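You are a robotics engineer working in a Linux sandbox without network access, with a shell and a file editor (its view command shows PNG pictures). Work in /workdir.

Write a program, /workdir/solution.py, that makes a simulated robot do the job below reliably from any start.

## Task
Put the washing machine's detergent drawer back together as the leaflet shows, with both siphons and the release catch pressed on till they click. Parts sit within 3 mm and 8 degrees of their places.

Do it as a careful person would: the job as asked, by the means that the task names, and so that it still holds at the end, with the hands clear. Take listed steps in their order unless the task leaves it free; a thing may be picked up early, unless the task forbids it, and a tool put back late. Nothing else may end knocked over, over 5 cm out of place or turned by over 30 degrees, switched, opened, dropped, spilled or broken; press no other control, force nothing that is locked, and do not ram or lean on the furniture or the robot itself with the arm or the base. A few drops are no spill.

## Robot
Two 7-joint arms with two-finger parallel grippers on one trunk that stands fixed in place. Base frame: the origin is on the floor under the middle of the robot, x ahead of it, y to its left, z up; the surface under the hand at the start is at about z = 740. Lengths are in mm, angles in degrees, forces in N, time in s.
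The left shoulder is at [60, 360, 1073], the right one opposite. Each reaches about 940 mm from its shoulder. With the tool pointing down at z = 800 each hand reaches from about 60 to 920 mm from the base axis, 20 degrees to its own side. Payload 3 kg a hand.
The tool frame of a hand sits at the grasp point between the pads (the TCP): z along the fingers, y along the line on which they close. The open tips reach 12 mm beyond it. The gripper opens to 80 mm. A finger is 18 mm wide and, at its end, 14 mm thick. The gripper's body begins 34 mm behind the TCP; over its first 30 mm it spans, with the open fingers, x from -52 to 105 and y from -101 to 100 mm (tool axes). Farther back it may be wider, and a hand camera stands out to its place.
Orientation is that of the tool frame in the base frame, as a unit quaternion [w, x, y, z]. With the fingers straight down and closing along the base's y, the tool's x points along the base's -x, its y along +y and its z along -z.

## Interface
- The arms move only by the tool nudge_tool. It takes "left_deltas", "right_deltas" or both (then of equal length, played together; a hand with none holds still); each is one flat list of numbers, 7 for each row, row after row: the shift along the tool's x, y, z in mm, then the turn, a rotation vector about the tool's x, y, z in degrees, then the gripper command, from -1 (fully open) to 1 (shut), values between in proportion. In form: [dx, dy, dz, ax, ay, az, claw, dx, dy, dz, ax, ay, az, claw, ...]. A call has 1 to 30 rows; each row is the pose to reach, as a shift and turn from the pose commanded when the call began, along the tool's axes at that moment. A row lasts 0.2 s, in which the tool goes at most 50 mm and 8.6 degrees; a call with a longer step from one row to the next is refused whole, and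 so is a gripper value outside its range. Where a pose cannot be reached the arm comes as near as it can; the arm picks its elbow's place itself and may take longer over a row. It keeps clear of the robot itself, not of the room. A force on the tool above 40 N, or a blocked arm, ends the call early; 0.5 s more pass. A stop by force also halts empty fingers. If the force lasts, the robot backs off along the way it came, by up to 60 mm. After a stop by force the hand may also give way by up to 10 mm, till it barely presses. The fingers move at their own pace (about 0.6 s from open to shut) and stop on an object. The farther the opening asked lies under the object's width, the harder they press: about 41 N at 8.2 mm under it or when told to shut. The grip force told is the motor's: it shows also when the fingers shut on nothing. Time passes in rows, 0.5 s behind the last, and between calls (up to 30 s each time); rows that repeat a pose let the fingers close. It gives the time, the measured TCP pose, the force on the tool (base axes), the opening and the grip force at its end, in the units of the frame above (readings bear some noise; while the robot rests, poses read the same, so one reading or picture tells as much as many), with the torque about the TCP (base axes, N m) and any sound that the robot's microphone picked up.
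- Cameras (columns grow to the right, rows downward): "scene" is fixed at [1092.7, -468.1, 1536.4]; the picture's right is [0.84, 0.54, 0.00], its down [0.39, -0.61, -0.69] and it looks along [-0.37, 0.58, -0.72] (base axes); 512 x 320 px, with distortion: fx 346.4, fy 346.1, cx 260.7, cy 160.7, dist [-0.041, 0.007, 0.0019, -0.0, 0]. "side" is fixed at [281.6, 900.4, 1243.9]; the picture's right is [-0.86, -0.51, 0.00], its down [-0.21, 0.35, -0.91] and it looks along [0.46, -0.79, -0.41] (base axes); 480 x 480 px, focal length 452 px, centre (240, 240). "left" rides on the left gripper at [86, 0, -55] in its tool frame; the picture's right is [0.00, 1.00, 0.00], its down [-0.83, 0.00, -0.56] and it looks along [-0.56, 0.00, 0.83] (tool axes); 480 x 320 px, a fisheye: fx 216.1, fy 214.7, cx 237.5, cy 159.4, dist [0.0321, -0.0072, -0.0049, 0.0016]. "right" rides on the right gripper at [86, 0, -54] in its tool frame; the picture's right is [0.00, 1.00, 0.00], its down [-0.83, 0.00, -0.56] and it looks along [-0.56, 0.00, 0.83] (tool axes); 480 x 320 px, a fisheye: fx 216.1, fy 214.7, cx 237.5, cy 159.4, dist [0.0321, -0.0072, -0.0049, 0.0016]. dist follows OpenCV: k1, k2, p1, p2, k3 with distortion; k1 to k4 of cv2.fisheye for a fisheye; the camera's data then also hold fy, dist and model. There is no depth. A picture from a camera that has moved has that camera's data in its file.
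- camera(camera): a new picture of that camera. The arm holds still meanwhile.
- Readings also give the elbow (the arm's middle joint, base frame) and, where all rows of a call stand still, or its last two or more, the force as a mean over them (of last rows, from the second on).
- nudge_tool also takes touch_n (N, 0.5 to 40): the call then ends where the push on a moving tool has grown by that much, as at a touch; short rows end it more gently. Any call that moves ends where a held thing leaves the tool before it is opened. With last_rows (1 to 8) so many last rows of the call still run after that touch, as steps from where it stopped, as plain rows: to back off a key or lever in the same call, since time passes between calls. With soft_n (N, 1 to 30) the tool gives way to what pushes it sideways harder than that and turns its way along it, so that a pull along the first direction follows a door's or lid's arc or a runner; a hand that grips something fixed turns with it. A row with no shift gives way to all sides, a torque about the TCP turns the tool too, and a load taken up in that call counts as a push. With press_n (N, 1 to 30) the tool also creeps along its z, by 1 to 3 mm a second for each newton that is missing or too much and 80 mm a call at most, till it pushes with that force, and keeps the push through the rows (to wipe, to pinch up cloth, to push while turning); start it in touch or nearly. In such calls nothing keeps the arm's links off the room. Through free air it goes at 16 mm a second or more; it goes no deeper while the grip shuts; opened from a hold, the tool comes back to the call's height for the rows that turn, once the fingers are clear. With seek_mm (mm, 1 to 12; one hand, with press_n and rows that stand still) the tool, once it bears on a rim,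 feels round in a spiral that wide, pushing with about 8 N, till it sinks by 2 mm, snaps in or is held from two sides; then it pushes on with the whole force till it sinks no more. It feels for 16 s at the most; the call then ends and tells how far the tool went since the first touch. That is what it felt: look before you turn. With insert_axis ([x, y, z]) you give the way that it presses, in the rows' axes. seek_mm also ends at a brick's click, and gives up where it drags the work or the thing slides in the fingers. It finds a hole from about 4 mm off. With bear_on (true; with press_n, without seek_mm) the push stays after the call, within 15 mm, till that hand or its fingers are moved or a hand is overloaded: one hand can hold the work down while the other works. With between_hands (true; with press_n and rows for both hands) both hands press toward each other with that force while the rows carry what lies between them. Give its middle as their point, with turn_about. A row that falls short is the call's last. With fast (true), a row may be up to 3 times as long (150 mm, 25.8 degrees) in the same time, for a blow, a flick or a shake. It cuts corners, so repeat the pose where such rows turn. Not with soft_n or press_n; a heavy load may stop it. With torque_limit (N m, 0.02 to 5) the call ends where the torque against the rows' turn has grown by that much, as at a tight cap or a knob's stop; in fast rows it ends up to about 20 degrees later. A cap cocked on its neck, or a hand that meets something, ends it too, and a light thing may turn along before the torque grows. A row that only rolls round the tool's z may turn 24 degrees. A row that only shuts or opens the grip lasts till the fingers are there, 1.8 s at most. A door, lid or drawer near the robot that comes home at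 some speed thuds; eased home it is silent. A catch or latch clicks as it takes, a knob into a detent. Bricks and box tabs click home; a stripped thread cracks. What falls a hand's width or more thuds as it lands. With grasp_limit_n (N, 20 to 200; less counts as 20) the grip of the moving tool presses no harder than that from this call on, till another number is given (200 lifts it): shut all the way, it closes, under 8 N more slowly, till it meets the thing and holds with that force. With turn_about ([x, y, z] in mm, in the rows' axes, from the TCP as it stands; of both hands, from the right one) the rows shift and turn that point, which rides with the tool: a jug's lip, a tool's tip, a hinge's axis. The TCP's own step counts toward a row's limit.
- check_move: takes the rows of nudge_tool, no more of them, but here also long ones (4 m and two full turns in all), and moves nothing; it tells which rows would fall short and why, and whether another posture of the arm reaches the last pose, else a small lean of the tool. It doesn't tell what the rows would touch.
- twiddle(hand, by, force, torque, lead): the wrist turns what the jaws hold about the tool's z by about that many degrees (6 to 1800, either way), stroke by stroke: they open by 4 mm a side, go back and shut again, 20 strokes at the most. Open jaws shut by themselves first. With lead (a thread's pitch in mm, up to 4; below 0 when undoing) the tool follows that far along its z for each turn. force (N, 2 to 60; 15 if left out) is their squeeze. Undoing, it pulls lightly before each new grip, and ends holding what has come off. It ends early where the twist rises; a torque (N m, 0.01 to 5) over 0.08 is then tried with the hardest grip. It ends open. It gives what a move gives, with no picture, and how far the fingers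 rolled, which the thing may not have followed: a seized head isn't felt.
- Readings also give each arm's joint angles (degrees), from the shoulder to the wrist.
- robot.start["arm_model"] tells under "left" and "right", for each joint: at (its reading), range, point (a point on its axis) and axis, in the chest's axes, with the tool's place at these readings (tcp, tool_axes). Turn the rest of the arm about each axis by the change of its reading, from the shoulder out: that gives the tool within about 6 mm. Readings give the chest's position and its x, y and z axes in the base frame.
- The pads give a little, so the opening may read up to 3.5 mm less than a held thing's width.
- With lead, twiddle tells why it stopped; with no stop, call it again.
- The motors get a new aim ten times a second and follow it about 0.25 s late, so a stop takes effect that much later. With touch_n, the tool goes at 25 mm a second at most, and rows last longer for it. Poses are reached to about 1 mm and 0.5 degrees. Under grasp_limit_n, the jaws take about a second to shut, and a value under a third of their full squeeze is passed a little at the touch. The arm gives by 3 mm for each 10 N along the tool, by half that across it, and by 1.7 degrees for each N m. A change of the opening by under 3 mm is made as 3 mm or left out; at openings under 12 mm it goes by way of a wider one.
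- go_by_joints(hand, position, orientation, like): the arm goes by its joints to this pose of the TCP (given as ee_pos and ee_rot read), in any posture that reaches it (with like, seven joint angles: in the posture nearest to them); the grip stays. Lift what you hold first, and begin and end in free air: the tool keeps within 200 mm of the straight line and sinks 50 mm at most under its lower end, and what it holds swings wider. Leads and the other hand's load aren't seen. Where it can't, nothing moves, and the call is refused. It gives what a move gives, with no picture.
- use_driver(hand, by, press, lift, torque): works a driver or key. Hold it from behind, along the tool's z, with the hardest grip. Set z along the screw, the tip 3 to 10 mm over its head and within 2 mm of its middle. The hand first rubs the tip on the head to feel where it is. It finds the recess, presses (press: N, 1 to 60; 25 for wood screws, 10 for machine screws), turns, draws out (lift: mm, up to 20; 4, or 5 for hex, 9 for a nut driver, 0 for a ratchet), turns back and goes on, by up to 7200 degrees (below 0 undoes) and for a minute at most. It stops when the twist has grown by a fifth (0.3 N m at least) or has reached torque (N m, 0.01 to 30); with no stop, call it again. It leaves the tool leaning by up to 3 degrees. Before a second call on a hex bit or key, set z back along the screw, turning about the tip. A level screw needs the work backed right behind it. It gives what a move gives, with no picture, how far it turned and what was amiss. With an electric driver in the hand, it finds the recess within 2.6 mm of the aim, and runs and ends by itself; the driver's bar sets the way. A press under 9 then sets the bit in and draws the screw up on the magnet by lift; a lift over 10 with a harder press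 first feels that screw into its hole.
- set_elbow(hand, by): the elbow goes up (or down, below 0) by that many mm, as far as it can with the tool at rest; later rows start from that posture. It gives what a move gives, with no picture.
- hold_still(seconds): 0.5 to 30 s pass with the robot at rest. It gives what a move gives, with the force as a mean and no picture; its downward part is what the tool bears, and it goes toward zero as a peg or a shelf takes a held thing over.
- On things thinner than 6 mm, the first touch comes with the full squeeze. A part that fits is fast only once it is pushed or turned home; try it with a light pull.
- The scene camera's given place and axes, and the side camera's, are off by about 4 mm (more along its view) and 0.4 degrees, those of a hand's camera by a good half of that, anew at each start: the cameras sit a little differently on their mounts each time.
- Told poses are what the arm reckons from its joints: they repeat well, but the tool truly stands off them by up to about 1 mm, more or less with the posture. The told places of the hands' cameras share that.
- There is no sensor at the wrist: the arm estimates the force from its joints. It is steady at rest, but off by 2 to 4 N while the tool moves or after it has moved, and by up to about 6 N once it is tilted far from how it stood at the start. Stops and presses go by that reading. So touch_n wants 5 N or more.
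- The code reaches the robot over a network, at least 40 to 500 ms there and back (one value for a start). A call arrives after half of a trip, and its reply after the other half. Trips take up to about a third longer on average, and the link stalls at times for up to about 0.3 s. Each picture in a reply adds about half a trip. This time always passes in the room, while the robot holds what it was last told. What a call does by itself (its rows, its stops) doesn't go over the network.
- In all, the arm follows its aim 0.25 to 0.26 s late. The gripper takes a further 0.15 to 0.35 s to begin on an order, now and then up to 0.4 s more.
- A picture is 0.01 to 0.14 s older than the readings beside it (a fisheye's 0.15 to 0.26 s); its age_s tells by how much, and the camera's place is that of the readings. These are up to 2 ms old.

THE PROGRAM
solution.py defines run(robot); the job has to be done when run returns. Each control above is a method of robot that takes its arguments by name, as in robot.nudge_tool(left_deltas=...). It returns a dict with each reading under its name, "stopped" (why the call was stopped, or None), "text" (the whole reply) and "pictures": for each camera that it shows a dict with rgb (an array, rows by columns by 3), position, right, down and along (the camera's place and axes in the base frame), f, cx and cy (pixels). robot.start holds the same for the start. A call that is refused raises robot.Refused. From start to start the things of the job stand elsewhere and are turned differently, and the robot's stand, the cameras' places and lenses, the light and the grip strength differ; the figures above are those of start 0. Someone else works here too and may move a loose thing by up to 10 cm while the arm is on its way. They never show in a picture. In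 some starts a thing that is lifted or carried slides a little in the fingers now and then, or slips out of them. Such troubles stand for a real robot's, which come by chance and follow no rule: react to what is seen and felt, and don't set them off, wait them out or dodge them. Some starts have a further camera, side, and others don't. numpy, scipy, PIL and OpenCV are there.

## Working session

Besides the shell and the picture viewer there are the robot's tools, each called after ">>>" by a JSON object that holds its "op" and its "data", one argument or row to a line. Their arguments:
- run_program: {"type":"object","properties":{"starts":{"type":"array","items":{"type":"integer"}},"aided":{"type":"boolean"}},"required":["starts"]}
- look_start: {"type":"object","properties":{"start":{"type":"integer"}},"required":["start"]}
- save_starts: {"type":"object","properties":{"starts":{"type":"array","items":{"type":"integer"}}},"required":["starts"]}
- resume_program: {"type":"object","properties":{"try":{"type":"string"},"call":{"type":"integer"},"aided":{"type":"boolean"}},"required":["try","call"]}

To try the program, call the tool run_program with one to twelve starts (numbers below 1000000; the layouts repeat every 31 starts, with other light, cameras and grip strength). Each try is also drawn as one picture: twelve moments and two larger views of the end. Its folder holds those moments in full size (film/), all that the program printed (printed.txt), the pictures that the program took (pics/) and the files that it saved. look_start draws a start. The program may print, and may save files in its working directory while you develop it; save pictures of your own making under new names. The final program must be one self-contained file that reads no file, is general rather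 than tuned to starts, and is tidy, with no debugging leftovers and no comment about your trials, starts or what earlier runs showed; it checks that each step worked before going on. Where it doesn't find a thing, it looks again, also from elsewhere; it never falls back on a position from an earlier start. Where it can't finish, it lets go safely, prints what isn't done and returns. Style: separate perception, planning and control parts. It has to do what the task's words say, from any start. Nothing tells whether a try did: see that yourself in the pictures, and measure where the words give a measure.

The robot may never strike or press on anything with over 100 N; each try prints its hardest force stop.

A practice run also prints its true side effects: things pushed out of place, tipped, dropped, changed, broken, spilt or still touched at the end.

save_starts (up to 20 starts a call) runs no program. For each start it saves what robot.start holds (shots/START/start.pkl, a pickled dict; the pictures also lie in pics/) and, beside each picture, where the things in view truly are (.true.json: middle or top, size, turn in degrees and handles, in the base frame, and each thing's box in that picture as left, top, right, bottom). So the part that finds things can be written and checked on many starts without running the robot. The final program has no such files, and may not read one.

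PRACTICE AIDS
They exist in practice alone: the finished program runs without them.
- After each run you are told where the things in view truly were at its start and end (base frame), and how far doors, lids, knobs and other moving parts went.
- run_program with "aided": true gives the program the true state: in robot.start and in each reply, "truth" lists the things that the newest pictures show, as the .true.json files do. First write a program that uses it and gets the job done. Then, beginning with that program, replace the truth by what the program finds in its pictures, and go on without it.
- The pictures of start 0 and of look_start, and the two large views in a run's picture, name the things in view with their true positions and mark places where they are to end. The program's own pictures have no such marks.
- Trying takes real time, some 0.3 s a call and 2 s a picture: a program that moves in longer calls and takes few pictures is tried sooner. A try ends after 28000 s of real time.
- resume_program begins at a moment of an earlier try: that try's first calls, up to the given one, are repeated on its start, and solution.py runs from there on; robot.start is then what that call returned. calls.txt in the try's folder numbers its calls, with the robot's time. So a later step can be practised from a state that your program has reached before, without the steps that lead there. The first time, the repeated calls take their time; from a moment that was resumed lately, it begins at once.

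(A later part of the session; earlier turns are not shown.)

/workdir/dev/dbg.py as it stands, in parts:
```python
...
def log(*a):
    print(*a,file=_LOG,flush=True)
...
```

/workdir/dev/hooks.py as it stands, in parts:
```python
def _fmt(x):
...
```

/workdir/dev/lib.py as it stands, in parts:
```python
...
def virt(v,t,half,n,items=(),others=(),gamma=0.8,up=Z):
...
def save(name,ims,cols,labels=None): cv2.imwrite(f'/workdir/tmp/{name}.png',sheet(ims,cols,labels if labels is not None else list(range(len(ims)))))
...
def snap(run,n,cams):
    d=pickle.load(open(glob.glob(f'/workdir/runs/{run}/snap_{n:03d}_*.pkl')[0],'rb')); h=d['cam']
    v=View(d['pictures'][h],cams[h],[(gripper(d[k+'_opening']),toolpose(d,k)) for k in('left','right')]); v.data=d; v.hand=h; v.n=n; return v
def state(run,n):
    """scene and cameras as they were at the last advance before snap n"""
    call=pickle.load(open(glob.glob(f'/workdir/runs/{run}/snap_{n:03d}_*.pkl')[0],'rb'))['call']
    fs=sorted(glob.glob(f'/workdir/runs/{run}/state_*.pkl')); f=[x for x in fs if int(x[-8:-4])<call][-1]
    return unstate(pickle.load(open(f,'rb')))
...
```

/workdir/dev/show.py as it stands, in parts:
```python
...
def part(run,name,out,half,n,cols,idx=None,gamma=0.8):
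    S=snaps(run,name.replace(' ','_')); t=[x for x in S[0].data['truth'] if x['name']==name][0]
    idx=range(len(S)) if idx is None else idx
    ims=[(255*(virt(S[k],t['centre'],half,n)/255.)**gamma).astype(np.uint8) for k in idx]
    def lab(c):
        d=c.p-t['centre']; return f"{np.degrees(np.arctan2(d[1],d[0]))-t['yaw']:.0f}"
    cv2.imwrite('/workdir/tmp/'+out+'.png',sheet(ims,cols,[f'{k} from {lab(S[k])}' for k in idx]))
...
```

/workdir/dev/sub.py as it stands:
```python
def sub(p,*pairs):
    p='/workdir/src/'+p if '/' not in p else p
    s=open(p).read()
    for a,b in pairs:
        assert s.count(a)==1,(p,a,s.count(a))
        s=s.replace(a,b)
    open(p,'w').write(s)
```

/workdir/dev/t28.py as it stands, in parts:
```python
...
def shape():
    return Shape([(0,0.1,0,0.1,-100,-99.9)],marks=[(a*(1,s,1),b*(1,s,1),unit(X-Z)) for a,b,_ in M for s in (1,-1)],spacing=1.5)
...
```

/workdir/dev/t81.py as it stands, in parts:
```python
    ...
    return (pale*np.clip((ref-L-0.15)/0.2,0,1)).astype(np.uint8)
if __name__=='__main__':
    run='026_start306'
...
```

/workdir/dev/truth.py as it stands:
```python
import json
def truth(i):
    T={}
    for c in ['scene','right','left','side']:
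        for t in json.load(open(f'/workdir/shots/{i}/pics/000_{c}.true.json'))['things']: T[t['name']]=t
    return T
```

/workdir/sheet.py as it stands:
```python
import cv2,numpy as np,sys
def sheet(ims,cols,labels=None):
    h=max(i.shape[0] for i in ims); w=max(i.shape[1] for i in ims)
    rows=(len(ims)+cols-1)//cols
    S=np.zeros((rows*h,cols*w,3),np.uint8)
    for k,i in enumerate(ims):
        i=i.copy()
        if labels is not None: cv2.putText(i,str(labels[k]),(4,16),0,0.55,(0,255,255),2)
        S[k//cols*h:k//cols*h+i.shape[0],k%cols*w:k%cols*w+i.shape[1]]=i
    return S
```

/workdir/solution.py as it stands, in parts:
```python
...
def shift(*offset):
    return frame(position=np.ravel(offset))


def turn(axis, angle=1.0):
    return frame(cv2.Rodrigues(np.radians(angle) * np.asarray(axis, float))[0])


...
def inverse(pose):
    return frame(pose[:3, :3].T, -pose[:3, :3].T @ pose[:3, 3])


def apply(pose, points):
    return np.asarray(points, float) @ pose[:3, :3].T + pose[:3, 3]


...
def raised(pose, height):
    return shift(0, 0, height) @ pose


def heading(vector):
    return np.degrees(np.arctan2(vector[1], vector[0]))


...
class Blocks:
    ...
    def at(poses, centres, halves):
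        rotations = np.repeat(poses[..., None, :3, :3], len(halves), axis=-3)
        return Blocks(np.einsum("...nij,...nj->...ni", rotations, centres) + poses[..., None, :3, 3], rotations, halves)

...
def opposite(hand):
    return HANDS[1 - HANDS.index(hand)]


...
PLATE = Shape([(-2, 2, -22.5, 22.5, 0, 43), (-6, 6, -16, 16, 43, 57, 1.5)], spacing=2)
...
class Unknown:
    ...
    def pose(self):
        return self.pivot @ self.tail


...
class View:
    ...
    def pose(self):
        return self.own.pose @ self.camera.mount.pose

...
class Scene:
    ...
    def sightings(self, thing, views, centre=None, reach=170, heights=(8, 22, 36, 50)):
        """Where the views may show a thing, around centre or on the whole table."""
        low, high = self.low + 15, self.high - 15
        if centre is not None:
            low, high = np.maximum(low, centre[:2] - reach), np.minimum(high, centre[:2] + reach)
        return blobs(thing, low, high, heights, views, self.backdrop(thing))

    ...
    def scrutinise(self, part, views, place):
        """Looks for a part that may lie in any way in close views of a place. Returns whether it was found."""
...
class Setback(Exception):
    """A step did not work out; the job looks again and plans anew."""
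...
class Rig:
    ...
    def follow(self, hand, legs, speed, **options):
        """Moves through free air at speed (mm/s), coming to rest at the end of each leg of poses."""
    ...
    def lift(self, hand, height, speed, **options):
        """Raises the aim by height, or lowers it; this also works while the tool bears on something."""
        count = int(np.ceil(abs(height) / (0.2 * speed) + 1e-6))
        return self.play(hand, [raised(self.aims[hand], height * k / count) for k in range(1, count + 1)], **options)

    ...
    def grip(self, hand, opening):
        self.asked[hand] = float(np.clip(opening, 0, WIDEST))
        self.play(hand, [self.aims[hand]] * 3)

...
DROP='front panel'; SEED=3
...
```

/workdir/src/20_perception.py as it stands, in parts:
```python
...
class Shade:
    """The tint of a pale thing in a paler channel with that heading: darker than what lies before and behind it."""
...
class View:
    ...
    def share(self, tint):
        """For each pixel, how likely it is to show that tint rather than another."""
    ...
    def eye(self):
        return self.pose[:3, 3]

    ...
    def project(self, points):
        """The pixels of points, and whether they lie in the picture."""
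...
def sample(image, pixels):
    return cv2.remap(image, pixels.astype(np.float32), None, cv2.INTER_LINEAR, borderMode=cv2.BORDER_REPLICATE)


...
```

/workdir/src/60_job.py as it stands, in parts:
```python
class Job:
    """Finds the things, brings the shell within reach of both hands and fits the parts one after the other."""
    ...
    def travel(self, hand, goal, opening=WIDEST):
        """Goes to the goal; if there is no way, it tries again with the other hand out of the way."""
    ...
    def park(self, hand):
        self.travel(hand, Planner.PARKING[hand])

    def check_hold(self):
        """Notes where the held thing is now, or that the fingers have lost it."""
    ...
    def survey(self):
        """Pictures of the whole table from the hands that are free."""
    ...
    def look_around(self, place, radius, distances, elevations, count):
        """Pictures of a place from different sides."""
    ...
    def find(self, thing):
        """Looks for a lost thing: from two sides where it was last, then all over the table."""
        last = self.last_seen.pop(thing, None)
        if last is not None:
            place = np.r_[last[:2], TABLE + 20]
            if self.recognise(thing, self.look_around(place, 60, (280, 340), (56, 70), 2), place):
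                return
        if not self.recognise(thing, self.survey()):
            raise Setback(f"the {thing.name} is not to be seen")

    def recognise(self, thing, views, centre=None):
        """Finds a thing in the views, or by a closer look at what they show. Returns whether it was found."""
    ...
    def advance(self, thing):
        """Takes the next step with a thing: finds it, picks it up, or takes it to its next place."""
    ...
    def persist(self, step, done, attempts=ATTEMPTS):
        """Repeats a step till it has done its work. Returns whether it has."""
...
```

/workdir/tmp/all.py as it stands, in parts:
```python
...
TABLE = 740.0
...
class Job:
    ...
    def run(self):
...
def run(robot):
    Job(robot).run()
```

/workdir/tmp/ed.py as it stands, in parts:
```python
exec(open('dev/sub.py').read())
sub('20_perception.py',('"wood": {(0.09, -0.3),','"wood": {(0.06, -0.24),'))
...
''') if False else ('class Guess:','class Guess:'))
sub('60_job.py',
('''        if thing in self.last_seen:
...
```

View /workdir/tmp/a.png

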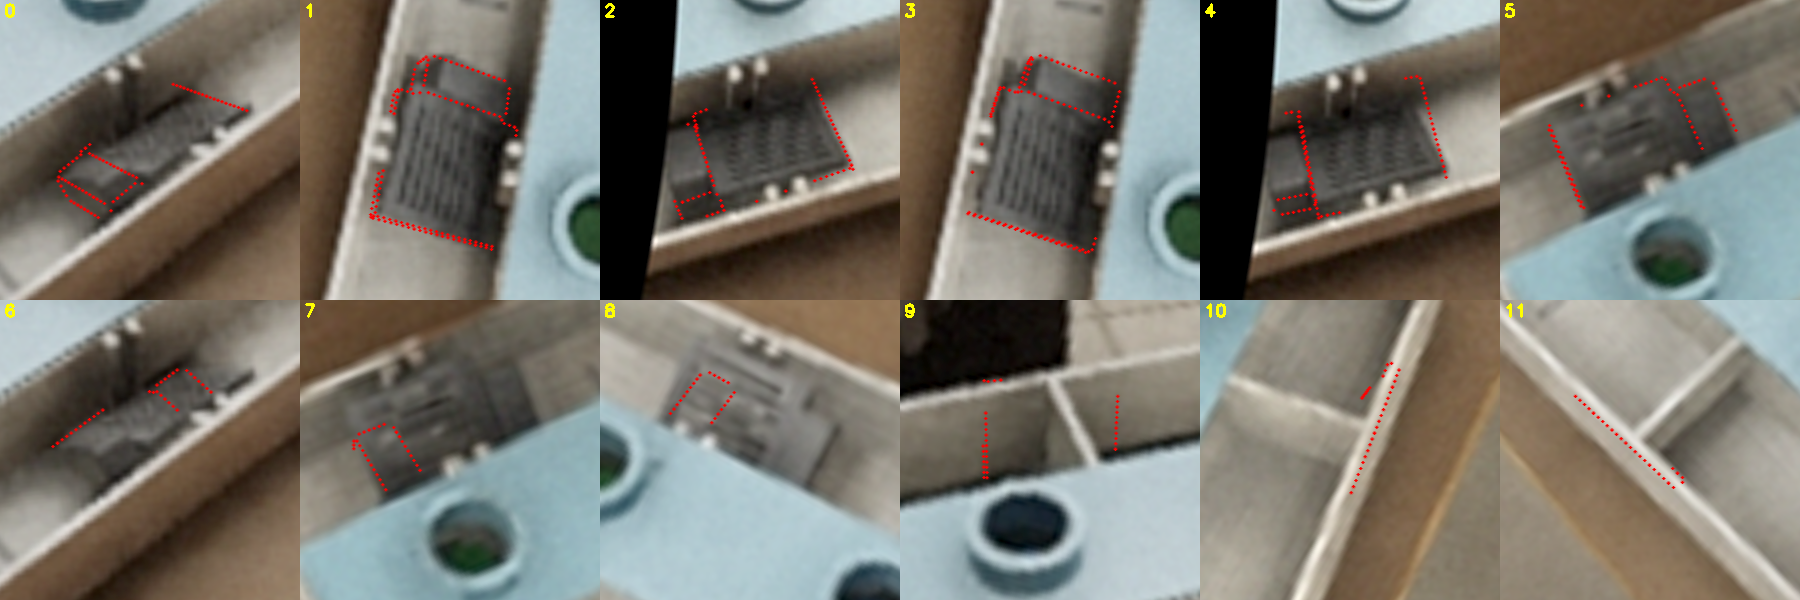

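```bash
cd /workdir && python - <<'E'
exec(open('dev/sub.py').read())
sub('60_job.py',
('''        """Looks for a lost thing: from two sides where it was last, then all over the table."""''',
'''        """Looks for a lost thing: from two sides where it was last, then all over the table, then in the shell."""'''),
('''        if not self.recognise(thing, self.survey()):
            raise Setback(f"the {thing.name} is not to be seen")
''','''        if not (self.recognise(thing, self.survey()) or self.rummage(thing)):
            raise Setback(f"the {thing.name} is not to be seen")

    def rummage(self, part):
        """Looks in the shell for a plate of the shell's own tint. Returns whether it was found."""
        scene, tint = self.scene, part.tint
        if part.shape is not PLATE or tint != scene.shell.tint or scene.shell.pose is None:
            return False
        views = self.look_around(scene.shell.middle, 100, (270, 330), (62, 72), 3)
        part.tint = Shade(heading(scene.shell.pose[:3, 0]))
        try:
            return any(scene.scrutinise(part, self.look_around(place, 14, (180, 220, 270), (45, 58, 70), 3), place)
                       for place in scene.sightings(part, views, scene.shell.middle, 130, (14, 26)))
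        finally:
            part.tint = tint
'''))
E
cat > dev/dropin.py <<'E'

# ---- drops into the shell for testing the recovery ----
_approach=Job.approach; _LEFT={}; _RNG=None
def _approach2(self,pose):
    global _RNG
    rig,hold,sc=self.rig,self.hold,self.scene; hand=hold.hand; th=hold.thing
    if _RNG is None: _RNG=np.random.default_rng(int(abs(rig.robot.start['pictures']['left']['rgb'].astype(int).sum()))+SEED)
    if th.name in DROP and _LEFT.setdefault(th.name,2)>0:
        _LEFT[th.name]-=1; self.park(opposite(hand))
        goal=raised(pose,_RNG.uniform(55,85)); at=apply(sc.shell.pose,(_RNG.uniform(-90,100),_RNG.choice([-1,1,1])*_RNG.uniform(40,56),0))
        goal=turn(Z,_RNG.uniform(-35,35))@goal; goal[:2,3]=at[:2]
        self.travel(hand,goal@inverse(hold.grasp))
        log('## DROP',th.name,_fmt(th.pose))
        rig.asked[hand]=hold.width+6
        rig.follow(hand,[[shift(*_RNG.normal(0,4,2),4)@rig.aims[hand]]],50)
        rig.grip(hand,hold.width+30); rig.lift(hand,40,80); rig.grip(hand,0); self.check_hold()
    return _approach(self,pose)
Job.approach=_approach2
def _assemble(self):
    sc=self.scene
    sc.parts=[p for p in sc.parts if p.name in DROP or p.name=='cover']
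    return all(self.persist(lambda: self.advance(part), lambda: part in sc.seated,10) for part in sc.parts) and False
Job.assemble=_assemble
E
cat > mkin.sh <<'E'
#!/bin/bash
cd /workdir; cat src/[0-9]*.py dev/dbg.py dev/hooks.py > solution.py
echo "DROP='$1'; SEED=${2:-0}" >> solution.py; cat dev/dropin.py >> solution.py
cd tmp; python -c "exec(open('../solution.py').read())" && echo built
E
chmod +x mkin.sh; ./mkin.sh sieve 1; df -h /workdir | tail -1
```

```text
built
/dev/vda        252G  8.5G   73G  11% /
```

>>> {"op": "run_program", "data": {
  "starts": [0,1,5,7,10,19,27,30,33,34,35,37],
  "aided": true
}}

```text
start 0: the program ran to its end; ended at 2645 s after 983 calls; force stops 0; side effects: none; picture: runs/027_start0/film.png
truly, at the start (base frame, mm): detergent drawer shell middle [635.0, 102.0, 760.0], turned 53.0 degrees; liquid gate middle [793.0, -187.0, 774.0], turned -87.0 degrees; fluff sieve middle [797.0, -256.0, 774.0], turned -87.0 degrees; tab basket middle [735.0, -95.0, 767.0], turned -4.0 degrees; siphon cover middle [852.0, 434.0, 750.0], turned 12.0 degrees; front panel middle [660.0, 330.0, 773.0], turned -123.0 degrees; blue siphon middle [873.0, 58.0, 749.0], turned -135.0 degrees; green siphon middle [670.0, -240.0, 749.0], turned 70.0 degrees; release catch middle [658.0, -181.0, 751.0], turned -128.0 degrees; slotted block middle [795.0, -221.0, 750.0], turned -87.0 degrees
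truly, at the end (base frame, mm): detergent drawer shell middle [518.0, -5.0, 760.0], turned 68.0 degrees; liquid gate middle [793.0, -187.0, 774.0], turned -87.0 degrees; fluff sieve middle [504.0, 90.0, 760.0], turned -22.0 degrees; tab basket middle [735.0, -95.0, 767.0], turned -4.0 degrees; siphon cover middle [510.0, -25.0, 784.0], turned 67.0 degrees; front panel middle [660.0, 330.0, 773.0], turned -123.0 degrees; blue siphon middle [873.0, 58.0, 749.0], turned -135.0 degrees; green siphon middle [670.0, -240.0, 749.0], turned 70.0 degrees; release catch middle [658.0, -181.0, 751.0], turned -128.0 degrees
Not fitted: sieve. The last setback: the sieve is not where it was.

start 1: the program ran to its end; ended at 368 s after 186 calls; force stops 0; side effects: none; picture: runs/027_start1/film.png
truly, at the start (base frame, mm): detergent drawer shell middle [540.0, -203.0, 760.0], turned -79.0 degrees; liquid gate middle [817.0, -219.0, 774.0], turned -79.0 degrees; fluff sieve middle [830.0, -288.0, 774.0], turned -79.0 degrees; tab basket middle [583.0, -527.0, 767.0], turned 99.0 degrees; siphon cover middle [793.0, 231.0, 750.0], turned 173.0 degrees; front panel middle [512.0, 266.0, 773.0], turned 71.0 degrees; blue siphon middle [643.0, 171.0, 749.0], turned -166.0 degrees; green siphon middle [764.0, 107.0, 749.0], turned 77.0 degrees; release catch middle [725.0, -166.0, 751.0], turned -122.0 degrees
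truly, at the end (base frame, mm): detergent drawer shell middle [481.0, -134.0, 760.0], turned -94.0 degrees; liquid gate middle [817.0, -219.0, 774.0], turned -79.0 degrees; fluff sieve middle [523.0, -227.0, 773.0], turned 86.0 degrees; tab basket middle [583.0, -527.0, 767.0], turned 99.0 degrees; siphon cover middle [482.0, -111.0, 784.0], turned -94.0 degrees; front panel middle [512.0, 266.0, 773.0], turned 71.0 degrees; blue siphon middle [643.0, 171.0, 749.0], turned -166.0 degrees; green siphon middle [764.0, 107.0, 749.0], turned 77.0 degrees; release catch middle [734.0, -172.0, 751.0], turned -153.0 degrees
The drawer is put together.

start 5: the program ran to its end; ended at 1829 s after 748 calls; force stops 0; side effects: soap sieve on the floor; picture: runs/027_start5/film.png
truly, at the start (base frame, mm): detergent drawer shell middle [613.0, 23.0, 760.0], turned -15.0 degrees; liquid gate middle [818.0, -261.0, 774.0], turned -82.0 degrees; fluff sieve middle [827.0, -331.0, 774.0], turned -82.0 degrees; tab basket middle [727.0, -178.0, 767.0], turned -59.0 degrees; siphon cover middle [710.0, 234.0, 750.0], turned 163.0 degrees; front panel middle [579.0, 390.0, 773.0], turned -20.0 degrees; blue siphon middle [828.0, 88.0, 749.0], turned 151.0 degrees; green siphon middle [871.0, -116.0, 749.0], turned -18.0 degrees; release catch middle [814.0, -181.0, 751.0], turned -48.0 degrees; slotted block middle [823.0, -296.0, 750.0], turned -82.0 degrees
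truly, at the end (base frame, mm): detergent drawer shell middle [536.0, 3.0, 760.0], turned -45.0 degrees; liquid gate middle [582.0, -302.0, 745.0], turned -82.0 degrees; fluff sieve middle [507.0, -480.0, 5.0], turned 89.0 degrees; tab basket middle [727.0, -178.0, 767.0], turned -59.0 degrees; siphon cover middle [520.0, 19.0, 784.0], turned 135.0 degrees; front panel middle [579.0, 390.0, 773.0], turned -20.0 degrees; blue siphon middle [828.0, 88.0, 749.0], turned 151.0 degrees; green siphon middle [871.0, -116.0, 749.0], turned -18.0 degrees; release catch middle [814.0, -181.0, 751.0], turned -48.0 degrees
Not fitted: sieve. The last setback: the sieve is not where it was.

start 7: the program ran to its end; ended at 2384 s after 886 calls; force stops 0; side effects: none; picture: runs/027_start7/film.png
truly, at the start (base frame, mm): detergent drawer shell middle [605.0, 23.0, 760.0], turned 145.0 degrees; liquid gate middle [781.0, -328.0, 774.0], turned -78.0 degrees; fluff sieve middle [795.0, -397.0, 774.0], turned -78.0 degrees; tab basket middle [593.0, -284.0, 767.0], turned -61.0 degrees; siphon cover middle [731.0, 408.0, 750.0], turned 110.0 degrees; front panel middle [539.0, 310.0, 773.0], turned 51.0 degrees; blue siphon middle [793.0, 125.0, 749.0], turned 166.0 degrees; green siphon middle [903.0, -418.0, 749.0], turned -124.0 degrees; release catch middle [867.0, -40.0, 751.0], turned 46.0 degrees; slotted block middle [788.0, -363.0, 750.0], turned -78.0 degrees; drawer leaflet middle [1037.0, -154.0, 873.0], turned -81.0 degrees
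truly, at the end (base frame, mm): detergent drawer shell middle [526.0, 59.0, 760.0], turned 175.0 degrees; liquid gate middle [781.0, -328.0, 774.0], turned -78.0 degrees; fluff sieve middle [540.0, 26.0, 786.0], turned -62.0 degrees; tab basket middle [661.0, -279.0, 767.0], turned -59.0 degrees; siphon cover middle [549.0, 58.0, 784.0], turned -5.0 degrees; front panel middle [539.0, 310.0, 773.0], turned 51.0 degrees; blue siphon middle [793.0, 125.0, 749.0], turned 166.0 degrees; green siphon middle [903.0, -418.0, 749.0], turned -124.0 degrees; release catch middle [867.0, -40.0, 751.0], turned 46.0 degrees
Not fitted: sieve. The last setback: the sieve is not to be seen.

start 10: the program ran to its end; ended at 2754 s after 988 calls; force stops 0; side effects: none; picture: runs/027_start10/film.png
truly, at the start (base frame, mm): detergent drawer shell middle [676.0, -80.0, 760.0], turned -116.0 degrees; liquid gate middle [714.0, -276.0, 774.0], turned -98.0 degrees; fluff sieve middle [704.0, -345.0, 774.0], turned -98.0 degrees; tab basket middle [697.0, -511.0, 767.0], turned -120.0 degrees; siphon cover middle [800.0, 409.0, 750.0], turned 23.0 degrees; front panel middle [532.0, 224.0, 773.0], turned 147.0 degrees; blue siphon middle [765.0, 193.0, 749.0], turned -115.0 degrees; green siphon middle [729.0, -420.0, 749.0], turned -47.0 degrees; release catch middle [791.0, -337.0, 751.0], turned -106.0 degrees; slotted block middle [709.0, -310.0, 750.0], turned -98.0 degrees
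truly, at the end (base frame, mm): detergent drawer shell middle [563.0, -96.0, 760.0], turned -116.0 degrees; liquid gate middle [714.0, -276.0, 774.0], turned -98.0 degrees; fluff sieve middle [582.0, -170.0, 749.0], turned 64.0 degrees; tab basket middle [697.0, -511.0, 767.0], turned -120.0 degrees; siphon cover middle [573.0, -76.0, 784.0], turned 64.0 degrees; front panel middle [532.0, 224.0, 773.0], turned 147.0 degrees; blue siphon middle [765.0, 193.0, 749.0], turned -115.0 degrees; green siphon middle [729.0, -420.0, 749.0], turned -47.0 degrees; release catch middle [791.0, -337.0, 751.0], turned -106.0 degrees; slotted block middle [709.0, -310.0, 750.0], turned -98.0 degrees
Not fitted: sieve. The last setback: no hand can take the sieve.

start 19: the program ran to its end; ended at 2338 s after 947 calls; force stops 0; side effects: none; picture: runs/027_start19/film.png
truly, at the start (base frame, mm): detergent drawer shell middle [603.0, 53.0, 760.0], turned 170.0 degrees; liquid gate middle [710.0, -209.0, 774.0], turned -83.0 degrees; fluff sieve middle [718.0, -279.0, 774.0], turned -83.0 degrees; tab basket middle [803.0, -65.0, 767.0], turned -157.0 degrees; siphon cover middle [866.0, 378.0, 750.0], turned -6.0 degrees; front panel middle [553.0, 480.0, 773.0], turned 77.0 degrees; blue siphon middle [804.0, 236.0, 749.0], turned -80.0 degrees; green siphon middle [641.0, -74.0, 749.0], turned 147.0 degrees; release catch middle [721.0, -410.0, 751.0], turned 154.0 degrees; slotted block middle [714.0, -244.0, 750.0], turned -83.0 degrees
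truly, at the end (base frame, mm): detergent drawer shell middle [506.0, 100.0, 760.0], turned -175.0 degrees; liquid gate middle [710.0, -209.0, 774.0], turned -83.0 degrees; fluff sieve middle [561.0, 68.0, 786.0], turned -44.0 degrees; tab basket middle [803.0, -65.0, 767.0], turned -157.0 degrees; siphon cover middle [529.0, 103.0, 784.0], turned -175.0 degrees; front panel middle [553.0, 480.0, 773.0], turned 77.0 degrees; blue siphon middle [804.0, 236.0, 749.0], turned -80.0 degrees; green siphon middle [641.0, -74.0, 749.0], turned 147.0 degrees; release catch middle [721.0, -410.0, 751.0], turned 154.0 degrees
Not fitted: sieve. The last setback: the sieve is not to be seen.

start 27: the program ran to its end; ended at 1248 s after 517 calls; force stops 1, the hardest at 40 N; side effects: none; picture: runs/027_start27/film.png
truly, at the start (base frame, mm): detergent drawer shell middle [581.0, -17.0, 760.0], turned 169.0 degrees; liquid gate middle [865.0, -309.0, 774.0], turned -126.0 degrees; fluff sieve middle [824.0, -365.0, 774.0], turned -126.0 degrees; tab basket middle [859.0, -560.0, 767.0], turned 159.0 degrees; siphon cover middle [860.0, 380.0, 750.0], turned 117.0 degrees; front panel middle [557.0, 322.0, 773.0], turned 106.0 degrees; blue siphon middle [642.0, 242.0, 749.0], turned -88.0 degrees; green siphon middle [821.0, -115.0, 749.0], turned 141.0 degrees; release catch middle [626.0, -286.0, 751.0], turned -39.0 degrees
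truly, at the end (base frame, mm): detergent drawer shell middle [614.0, 6.0, 760.0], turned -64.0 degrees; liquid gate middle [865.0, -309.0, 774.0], turned -126.0 degrees; fluff sieve middle [698.0, -54.0, 773.0], turned 116.0 degrees; tab basket middle [859.0, -560.0, 767.0], turned 159.0 degrees; siphon cover middle [604.0, 27.0, 784.0], turned 116.0 degrees; front panel middle [557.0, 322.0, 773.0], turned 106.0 degrees; blue siphon middle [642.0, 242.0, 749.0], turned -88.0 degrees; green siphon middle [821.0, -115.0, 749.0], turned 141.0 degrees; release catch middle [626.0, -286.0, 751.0], turned -39.0 degrees
The drawer is put together.

start 30: the program ran to its end; ended at 2006 s after 778 calls; force stops 0; side effects: none; picture: runs/027_start30/film.png
truly, at the start (base frame, mm): detergent drawer shell middle [657.0, 15.0, 760.0], turned 13.0 degrees; liquid gate middle [812.0, -159.0, 774.0], turned -114.0 degrees; fluff sieve middle [783.0, -222.0, 774.0], turned -114.0 degrees; tab basket middle [817.0, -420.0, 767.0], turned 150.0 degrees; siphon cover middle [539.0, 378.0, 750.0], turned 109.0 degrees; front panel middle [698.0, 364.0, 773.0], turned 5.0 degrees; blue siphon middle [535.0, 165.0, 749.0], turned 118.0 degrees; green siphon middle [658.0, -297.0, 749.0], turned -37.0 degrees; release catch middle [709.0, -231.0, 751.0], turned 107.0 degrees; slotted block middle [797.0, -190.0, 750.0], turned -114.0 degrees
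truly, at the end (base frame, mm): detergent drawer shell middle [555.0, -82.0, 760.0], turned 28.0 degrees; liquid gate middle [812.0, -159.0, 774.0], turned -114.0 degrees; fluff sieve middle [612.0, 3.0, 773.0], turned -152.0 degrees; tab basket middle [817.0, -420.0, 767.0], turned 150.0 degrees; siphon cover middle [534.0, -93.0, 784.0], turned 27.0 degrees; front panel middle [698.0, 364.0, 773.0], turned 5.0 degrees; blue siphon middle [535.0, 165.0, 749.0], turned 118.0 degrees; green siphon middle [658.0, -297.0, 749.0], turned -37.0 degrees; release catch middle [709.0, -231.0, 751.0], turned 107.0 degrees
The drawer is put together.

start 33: the program ran to its end; ended at 2459 s after 991 calls; force stops 0; side effects: none; picture: runs/027_start33/film.png
truly, at the start (base frame, mm): detergent drawer shell middle [740.0, 71.0, 760.0], turned 170.0 degrees; liquid gate middle [803.0, -88.0, 774.0], turned -81.0 degrees; fluff sieve middle [814.0, -157.0, 774.0], turned -81.0 degrees; tab basket middle [650.0, -374.0, 767.0], turned -113.0 degrees; siphon cover middle [756.0, 360.0, 750.0], turned -99.0 degrees; front panel middle [529.0, 434.0, 773.0], turned -105.0 degrees; blue siphon middle [873.0, 255.0, 749.0], turned 58.0 degrees; green siphon middle [609.0, -195.0, 749.0], turned 61.0 degrees; release catch middle [540.0, -15.0, 751.0], turned 79.0 degrees; slotted block middle [808.0, -123.0, 750.0], turned -81.0 degrees
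truly, at the end (base frame, mm): detergent drawer shell middle [507.0, 161.0, 760.0], turned -175.0 degrees; liquid gate middle [803.0, -88.0, 774.0], turned -81.0 degrees; fluff sieve middle [594.0, 122.0, 766.0], turned -49.0 degrees; tab basket middle [650.0, -374.0, 767.0], turned -113.0 degrees; siphon cover middle [529.0, 163.0, 784.0], turned -174.0 degrees; front panel middle [529.0, 434.0, 773.0], turned -105.0 degrees; blue siphon middle [873.0, 255.0, 749.0], turned 58.0 degrees; green siphon middle [609.0, -195.0, 749.0], turned 61.0 degrees; release catch middle [540.0, -15.0, 751.0], turned 79.0 degrees
Not fitted: sieve. The last setback: the sieve is not to be seen.

start 34: the program ran to its end; ended at 2139 s after 900 calls; force stops 0; side effects: soap sieve on the floor; picture: runs/027_start34/film.png
truly, at the start (base frame, mm): detergent drawer shell middle [736.0, 7.0, 760.0], turned 45.0 degrees; liquid gate middle [777.0, -277.0, 774.0], turned -74.0 degrees; fluff sieve middle [797.0, -344.0, 774.0], turned -74.0 degrees; tab basket middle [567.0, -270.0, 767.0], turned -141.0 degrees; siphon cover middle [828.0, 292.0, 750.0], turned 21.0 degrees; front panel middle [693.0, 455.0, 773.0], turned 155.0 degrees; blue siphon middle [673.0, 260.0, 749.0], turned 6.0 degrees; green siphon middle [682.0, -379.0, 749.0], turned 4.0 degrees; release catch middle [839.0, -182.0, 751.0], turned 12.0 degrees; slotted block middle [787.0, -310.0, 750.0], turned -74.0 degrees
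truly, at the end (base frame, mm): detergent drawer shell middle [758.0, 68.0, 760.0], turned -1.0 degrees; liquid gate middle [777.0, -277.0, 774.0], turned -74.0 degrees; fluff sieve middle [815.0, 111.0, 22.0], turned -110.0 degrees; tab basket middle [567.0, -270.0, 767.0], turned -141.0 degrees; siphon cover middle [736.0, 68.0, 784.0], turned -1.0 degrees; front panel middle [693.0, 455.0, 773.0], turned 155.0 degrees; blue siphon middle [673.0, 260.0, 749.0], turned 6.0 degrees; green siphon middle [682.0, -379.0, 749.0], turned 4.0 degrees; release catch middle [839.0, -182.0, 751.0], turned 12.0 degrees
Not fitted: sieve. The last setback: the right hand was stopped: stopped in row 5 (right hand): the force on the tool changed by as much as was asked; the commanded pose now lies on the row's line, as far along as the tool got.

start 35: the program ran to its end; ended at 2928 s after 1104 calls; force stops 0; side effects: none; picture: runs/027_start35/film.png
truly, at the start (base frame, mm): detergent drawer shell middle [633.0, 205.0, 760.0], turned 47.0 degrees; liquid gate middle [737.0, -111.0, 774.0], turned -113.0 degrees; fluff sieve middle [709.0, -176.0, 774.0], turned -113.0 degrees; tab basket middle [637.0, -11.0, 767.0], turned -117.0 degrees; siphon cover middle [842.0, 338.0, 750.0], turned 82.0 degrees; front panel middle [611.0, 539.0, 773.0], turned -62.0 degrees; blue siphon middle [695.0, 449.0, 749.0], turned -152.0 degrees; green siphon middle [785.0, 18.0, 749.0], turned -21.0 degrees; release catch middle [829.0, -58.0, 751.0], turned 67.0 degrees
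truly, at the end (base frame, mm): detergent drawer shell middle [460.0, 54.0, 760.0], turned 92.0 degrees; liquid gate middle [737.0, -111.0, 774.0], turned -113.0 degrees; fluff sieve middle [409.0, 124.0, 784.0], turned 2.0 degrees; tab basket middle [637.0, -11.0, 767.0], turned -117.0 degrees; siphon cover middle [461.0, 32.0, 784.0], turned 92.0 degrees; front panel middle [611.0, 539.0, 773.0], turned -62.0 degrees; blue siphon middle [695.0, 449.0, 749.0], turned -152.0 degrees; green siphon middle [785.0, 18.0, 749.0], turned -21.0 degrees; release catch middle [829.0, -58.0, 751.0], turned 67.0 degrees
Not fitted: sieve. The last setback: the sieve is not to be seen.

start 37: the program ran to its end; ended at 1967 s after 797 calls; force stops 0; side effects: none; picture: runs/027_start37/film.png
truly, at the start (base frame, mm): detergent drawer shell middle [733.0, 9.0, 760.0], turned -89.0 degrees; liquid gate middle [851.0, -228.0, 774.0], turned -124.0 degrees; fluff sieve middle [812.0, -286.0, 774.0], turned -124.0 degrees; tab basket middle [726.0, -477.0, 767.0], turned -8.0 degrees; siphon cover middle [801.0, 248.0, 750.0], turned -175.0 degrees; front panel middle [553.0, 341.0, 773.0], turned 75.0 degrees; blue siphon middle [869.0, 65.0, 749.0], turned 155.0 degrees; green siphon middle [563.0, -59.0, 749.0], turned 119.0 degrees; release catch middle [672.0, -246.0, 751.0], turned -43.0 degrees
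truly, at the end (base frame, mm): detergent drawer shell middle [506.0, 101.0, 760.0], turned -179.0 degrees; liquid gate middle [851.0, -228.0, 774.0], turned -124.0 degrees; fluff sieve middle [587.0, 69.0, 771.0], turned 92.0 degrees; tab basket middle [726.0, -477.0, 767.0], turned -8.0 degrees; siphon cover middle [528.0, 102.0, 784.0], turned 1.0 degrees; front panel middle [553.0, 341.0, 773.0], turned 75.0 degrees; blue siphon middle [869.0, 65.0, 749.0], turned 155.0 degrees; green siphon middle [560.0, -65.0, 749.0], turned -150.0 degrees; release catch middle [672.0, -246.0, 751.0], turned -43.0 degrees
Not fitted: sieve. The last setback: the fingers missed the sieve.
```

```bash
cd /workdir && ./sb 027 | sed 's/sieve slipped out of the fingers/slip/g; s/sieve //g' | cut -c1-420; cat > dev/t83.py <<'E'
exec(open('/workdir/dev/lib.py').read())
import re
ims=[];lab=[]
for d in sorted(glob.glob('runs/027_*')):
    L=open(d+'/log.txt').read().split('\n'); run=d[5:]
    for i,l in enumerate(L):
        if l.startswith('## DROP'):
            n=[int(x.split()[2]) for x in L[i:] if '] snap ' in x][1]
            sc,cams=state(run,n); v=snap(run,n,cams); T=[t for t in v.data['truth'] if 'sieve' in t['name']]
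            if not T: print(run,n,'unseen'); continue
            T=T[0]; print(run,n,apply(inverse(sc.shell.pose),T['centre']).round(),T['tilt'],T['foot_top_z'])
            ims.append(virt(v,T['centre'],60,300)); lab.append(f'{run[9:]} {n}')
save('a',ims,6,lab)
E
python dev/t83.py
```

```text
027_start0: ## DROP sieve;slip;2 no hand can take the sieve;is not where it was;no hand can take the sieve;2 is not to be seen;is not where it was;fingers missed the sieve;is not where it was
027_start1: ## DROP sieve;2 slip
027_start10: ## DROP sieve;slip;9 no hand can take the sieve
027_start19: cover lies otherwise than it seemed;fingers missed the cover;## DROP sieve;slip;9 is not to be seen
027_start27: ## DROP sieve;slip;## DROP sieve;slip;is not to be seen;fingers missed the sieve;slip
027_start30: shell is not where it was;## DROP sieve;slip;## DROP sieve;slip;no hand can take the sieve;is not to be seen;fingers missed the sieve;is not where it was
027_start33: slip;no hand can take the sieve;2 is not to be seen;no hand can take the sieve;5 is not to be seen
027_start34: slip;## DROP sieve;slip;is not where it was;2 is not to be seen;fingers missed the sieve;2 is not to be seen;right hand was stopped: stopped in row 4 (right hand): the force on th;right hand was stopped: stopped in row 5 (right hand): the force on th
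027_start35: ## DROP sieve;slip;2 is not to be seen;no hand can take the sieve;3 is not to be seen;no hand can take the sieve;2 is not to be seen
027_start37: ## DROP sieve;slip;## DROP sieve;slip;6 is not to be seen;fingers missed the sieve
027_start5: ## DROP sieve;slip;## DROP sieve;slip;no hand can take the sieve;is not where it was;2 no hand can take the sieve;is not where it was
027_start7: ## DROP sieve;slip;6 is not to be seen;no hand can take the sieve;2 is not to be seen
027_start0 25 [78. 48. 20.] 90 [741.0, 780.0]
027_start1 25 [-17. 228.   6.] 85 [736.0, 753.0]
027_start10 25 [53. 49. 10.] 85 [740.0, 757.0]
027_start19 33 [-58.  38.  47.] 77 [773.0, 799.0]
027_start27 25 [-47. 212.   7.] 85 [736.0, 753.0]
027_start27 33 [72.  3. 53.] 130 [757.0, 829.0]
027_start30 28 [  7. 416.   6.] 85 [736.0, 753.0]
027_start30 51 [41. 51. 24.] 46 [740.0, 788.0]
027_start34 32 [  89. -295. -718.] 90 [0.0, 45.0]
027_start35 26 [66. 48. 45.] 88 [776.0, 793.0]
027_start37 25 [-57. 131.  11.] 89 [736.0, 766.0]
027_start37 34 [-87.  33.  31.] 22 [742.0, 800.0]
027_start5 25 [ 84. 165.  27.] 180 [740.0, 797.0]
027_start5 34 [ 316. -364. -734.] 85 [-4.0, 13.0]
027_start7 25 [-22.  32.  46.] 81 [776.0, 797.0]
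```

View /workdir/tmp/a.png

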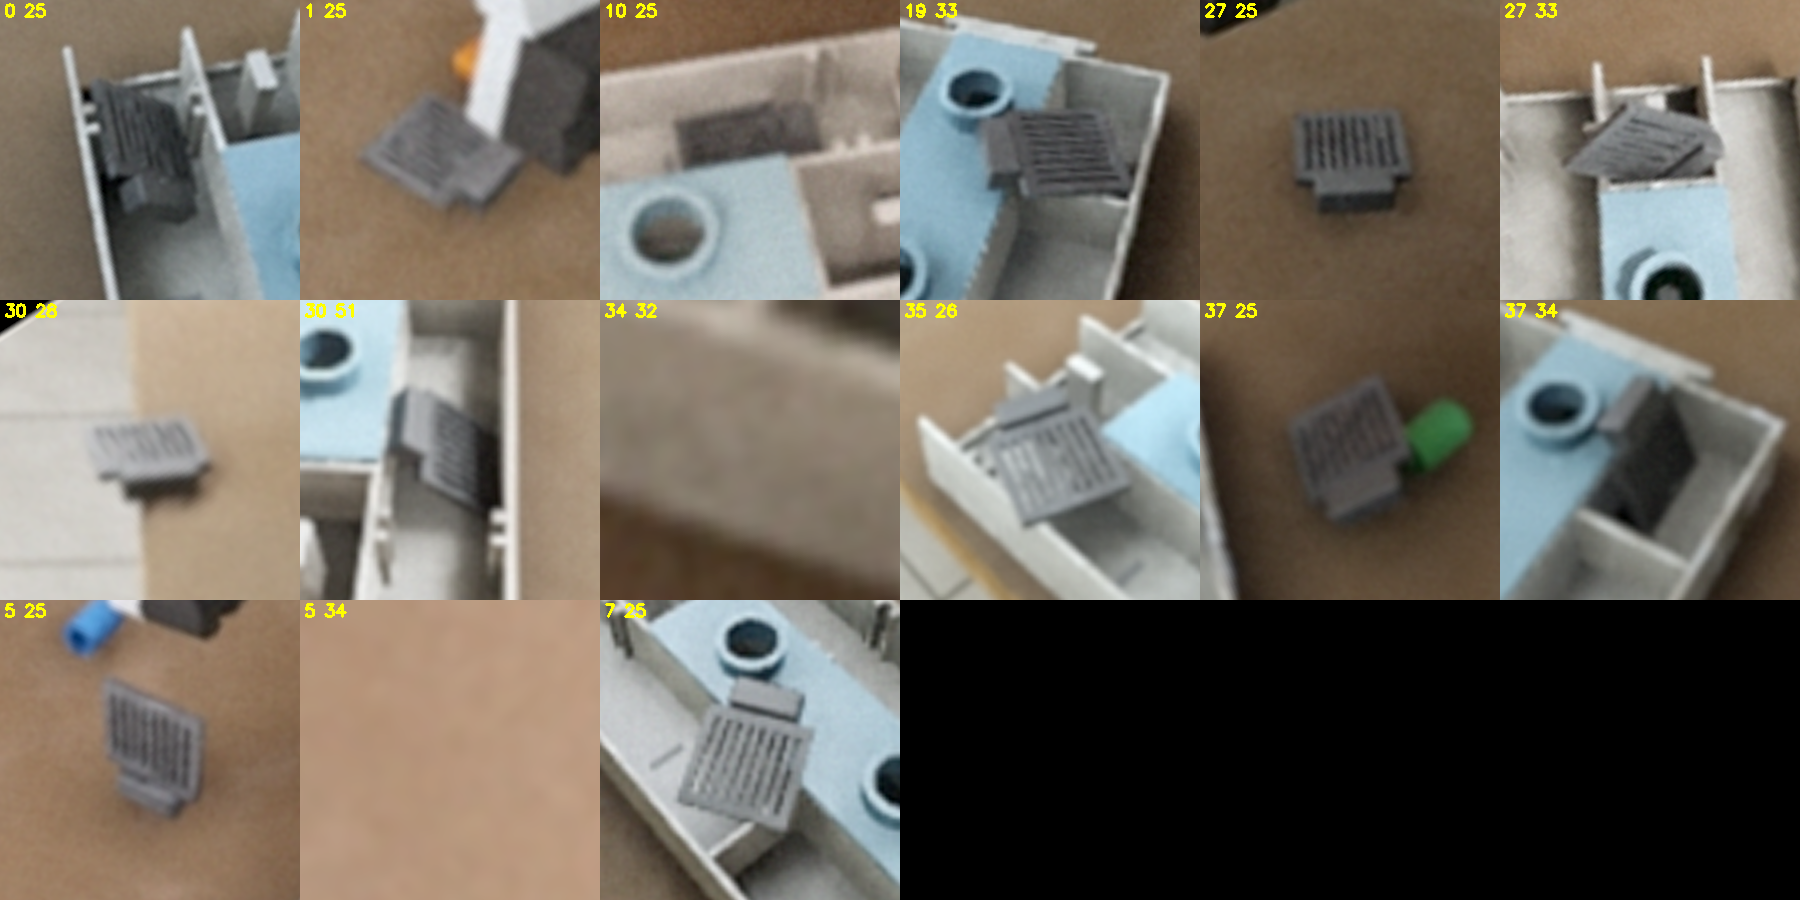

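```bash
cd /workdir && cat > dev/t84.py <<'E'
exec(open('/workdir/dev/lib.py').read())
import re
CASES={'0':25,'10':25,'19':33,'27':33,'30':51,'35':26,'37':34,'7':25,'33':20}
def rum(s):
    """(wide views, close view triples) of the first rummage"""
    L=[l for l in open(f'/workdir/runs/027_start{s}/log.txt') if l.startswith(('-- sightings (sieve','-- scrutinise (sieve','!! SET'))]
    i=next(i for i,l in enumerate(L) if ' 130 ' in l and int(re.findall(r'v(\d+)',l)[0])>CASES[s])
    vs=lambda l:[int(x) for x in re.findall(r'v(\d+)',l)]
    close=[]
    for l in L[i+1:]:
        if l.startswith('!!'): break
        if 'scrut' in l: close.append(vs(l))
    return vs(L[i]),close,L[i:i+8]
def cue(v,axis):
    bent=(np.indices(v.rgb.shape[1::-1]).T-v.centre)/v.focal
    radius=np.linalg.norm(bent,axis=2,keepdims=True)+1e-9; angle=radius/np.polyval(v.lens,radius**2)
    rays=np.concatenate([bent/radius*np.sin(angle),np.cos(angle)],2)@v.pose[:3,:3].T
    P=v.eye+rays*(TABLE+20-v.eye[2])/np.minimum(rays[...,2:],-0.1)
    pale,L=v.share('pale'),np.log(v.lab[...,0]+5)
    px=[v.project(P+k*axis)[0] for k in range(-90,91,15)]
    ref=np.percentile([sample(L*(pale>128),p) for p in px],75,axis=0)
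    rough=np.abs(L-cv2.GaussianBlur(L,(0,0),1.2)); rough=cv2.medianBlur((cv2.GaussianBlur(rough,(0,0),1.0)*2000).clip(0,255).astype(np.uint8),11)/2000
    return pale/255*np.clip((ref-L-0.15)/0.2,0,1),pale/255*np.clip(rough/0.06,0,1)
if __name__=='__main__':
    ims=[];lab=[]
    for s in CASES:
        run=f'027_start{s}'; wide,close,L=rum(s); sc,cams=state(run,wide[0]); T=None
        print(s,*[l[l.index('->'):][:150].replace('  ',' ').strip() for l in L[:7] if '->' in l and ' 40) ' not in l],sep='\n   ')
        for n in wide:
            v=snap(run,n,cams); T=T or [t for t in v.data['truth'] if 'sieve' in t['name']][0]
            ims.append(virt(v,T['centre'],80,220)); a,b=cue(v,sc.shell.pose[:3,0]); v.rgb=(255*np.dstack([a,b,0*a])).astype(np.uint8); ims.append(virt(v,T['centre'],80,220,gamma=1)); lab+=[f'{s} {n}','']
        print('   true',T['centre'])
    save('a',ims,6,lab)
E
python dev/t84.py
```

```text
0
   -> ([505.8  83.93 754. ]) None 1.2s
   -> True (<2957 c0.63 e0.20 s0.67> <2711 c0.54 e0.31 s0.69> <2330 c0.41 e0.35 s0.74>) [481.7 75.7 756.1 y-34.2 t99.8] err [ 4.72 -12.25 -8.8 ] tilt 9
   -> () None 0.0s
   -> False (<23 c0.25 e0.15 s0.11>) None 14.2s
   true [505.0, 90.0, 760.0]
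10
   -> ([ 587.06 -173.56 754. ] [551.06 24.44 766. ]) None 1.1s
   -> True (<3555 c0.66 e0.40 s0.68> <3555 c0.66 e0.40 s0.68> <2976 c0.55 e0.44 s0.73> <3507 c0.64 e0.35 s0.72>) [594.7 -144.0 743.6 y-114.5 t84.7] err [
   -> () None 0.0s
   -> False (<4 c0.31 e0.04 s0.00>) None 12.7s
   true [582.0, -170.0, 749.0]
19
   -> ([565.89 52.79 766. ] [367.89 124.79 766. ] [367.89 52.79 766. ]) None 1.1s
   -> False (<1840 c0.20 e0.25 s0.69>) None 15.9s
   -> False (<551 c0.33 e0.19 s0.33>) None 17.7s
   -> False (<1143 c0.32 e0.14 s0.51>) None 16.5s
   true [561.0, 68.0, 786.0]
27
   -> ([ 571.96 -142.01 754. ] [505.96 79.99 754. ] [613.96 61.99 754. ]) None 1.2s
   -> False (<170 c0.27 e0.22 s0.32>) None 17.1s
   -> False (<152 c0.35 e0.11 s0.51>) None 17.3s
   -> False (<118 c0.30 e0.20 s0.44>) None 16.2s
   true [530.0, -111.0, 793.0]
30
   -> ([566.97 -28.1 754. ] [620.97 -40.1 754. ] [434.97 -76.1 766. ]) None 1.1s
   -> True (<2291 c0.49 e0.32 s0.69> <2291 c0.49 e0.32 s0.69>) [567.8 -1.7 742.0 y-56.2 t84.7] err [ 10.63 -10.22 -19.38] tilt 46 16.5s
   -> ([517.63 94.78 790. ] [409.63 82.78 790. ] [409.63 136.78 762. ]) None 0.1s
   -> False (<-1618 c0.00 e0.13 s0.21>) None 13.0s
   true [573.0, -15.0, 764.0]
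35
   -> ([512.48 -36.39 766. ] [404.48 -6.39 754. ] [410.48 89.61 766. ]) None 1.2s
   -> False (<-140 c0.09 e0.13 s0.11>) None 18.0s
   -> False (<941 c0.38 e0.24 s0.49>) None 18.6s
   -> False (<956 c0.31 e0.16 s0.49>) None 15.3s
   true [409.0, 124.0, 784.0]
37
   -> ([571.14 52.55 766. ] [517.14 52.55 754. ] [367.14 208.55 766. ]) None 1.1s
   -> False (<2836 c0.39 e0.15 s0.67>) None 15.5s
   -> False (<2535 c0.25 e0.14 s0.78>) None 15.1s
   -> False (<1315 c0.41 e0.23 s0.52>) None 16.8s
   true [587.0, 69.0, 771.0]
7
   -> ([545.24 11.42 766. ] [635.24 89.42 754. ]) None 1.2s
   -> False (<2011 c0.43 e0.27 s0.72>) None 16.5s
   -> False (<145 c0.31 e0.08 s0.35>) None 17.4s
   -> () None 0.8s
   true [540.0, 26.0, 786.0]
33
   -> ([572.52 113.08 766. ] [368.52 107.08 766. ] [368.52 185.08 754. ]) None 0.8s
   -> True (<2284 c0.41 e0.13 s0.90> <4067 c0.63 e0.33 s0.70>) [551.4 115.4 778.2 y-71.3 t89.7] err [-14.28 -3.45 12.34] tilt 90 15.4s
   -> ([609.72 268.55 748. ]) None 0.0s
   -> False (<-51 c-0.00 e0.12 s0.85>) None 11.8s
   true [594.0, 122.0, 766.0]
```

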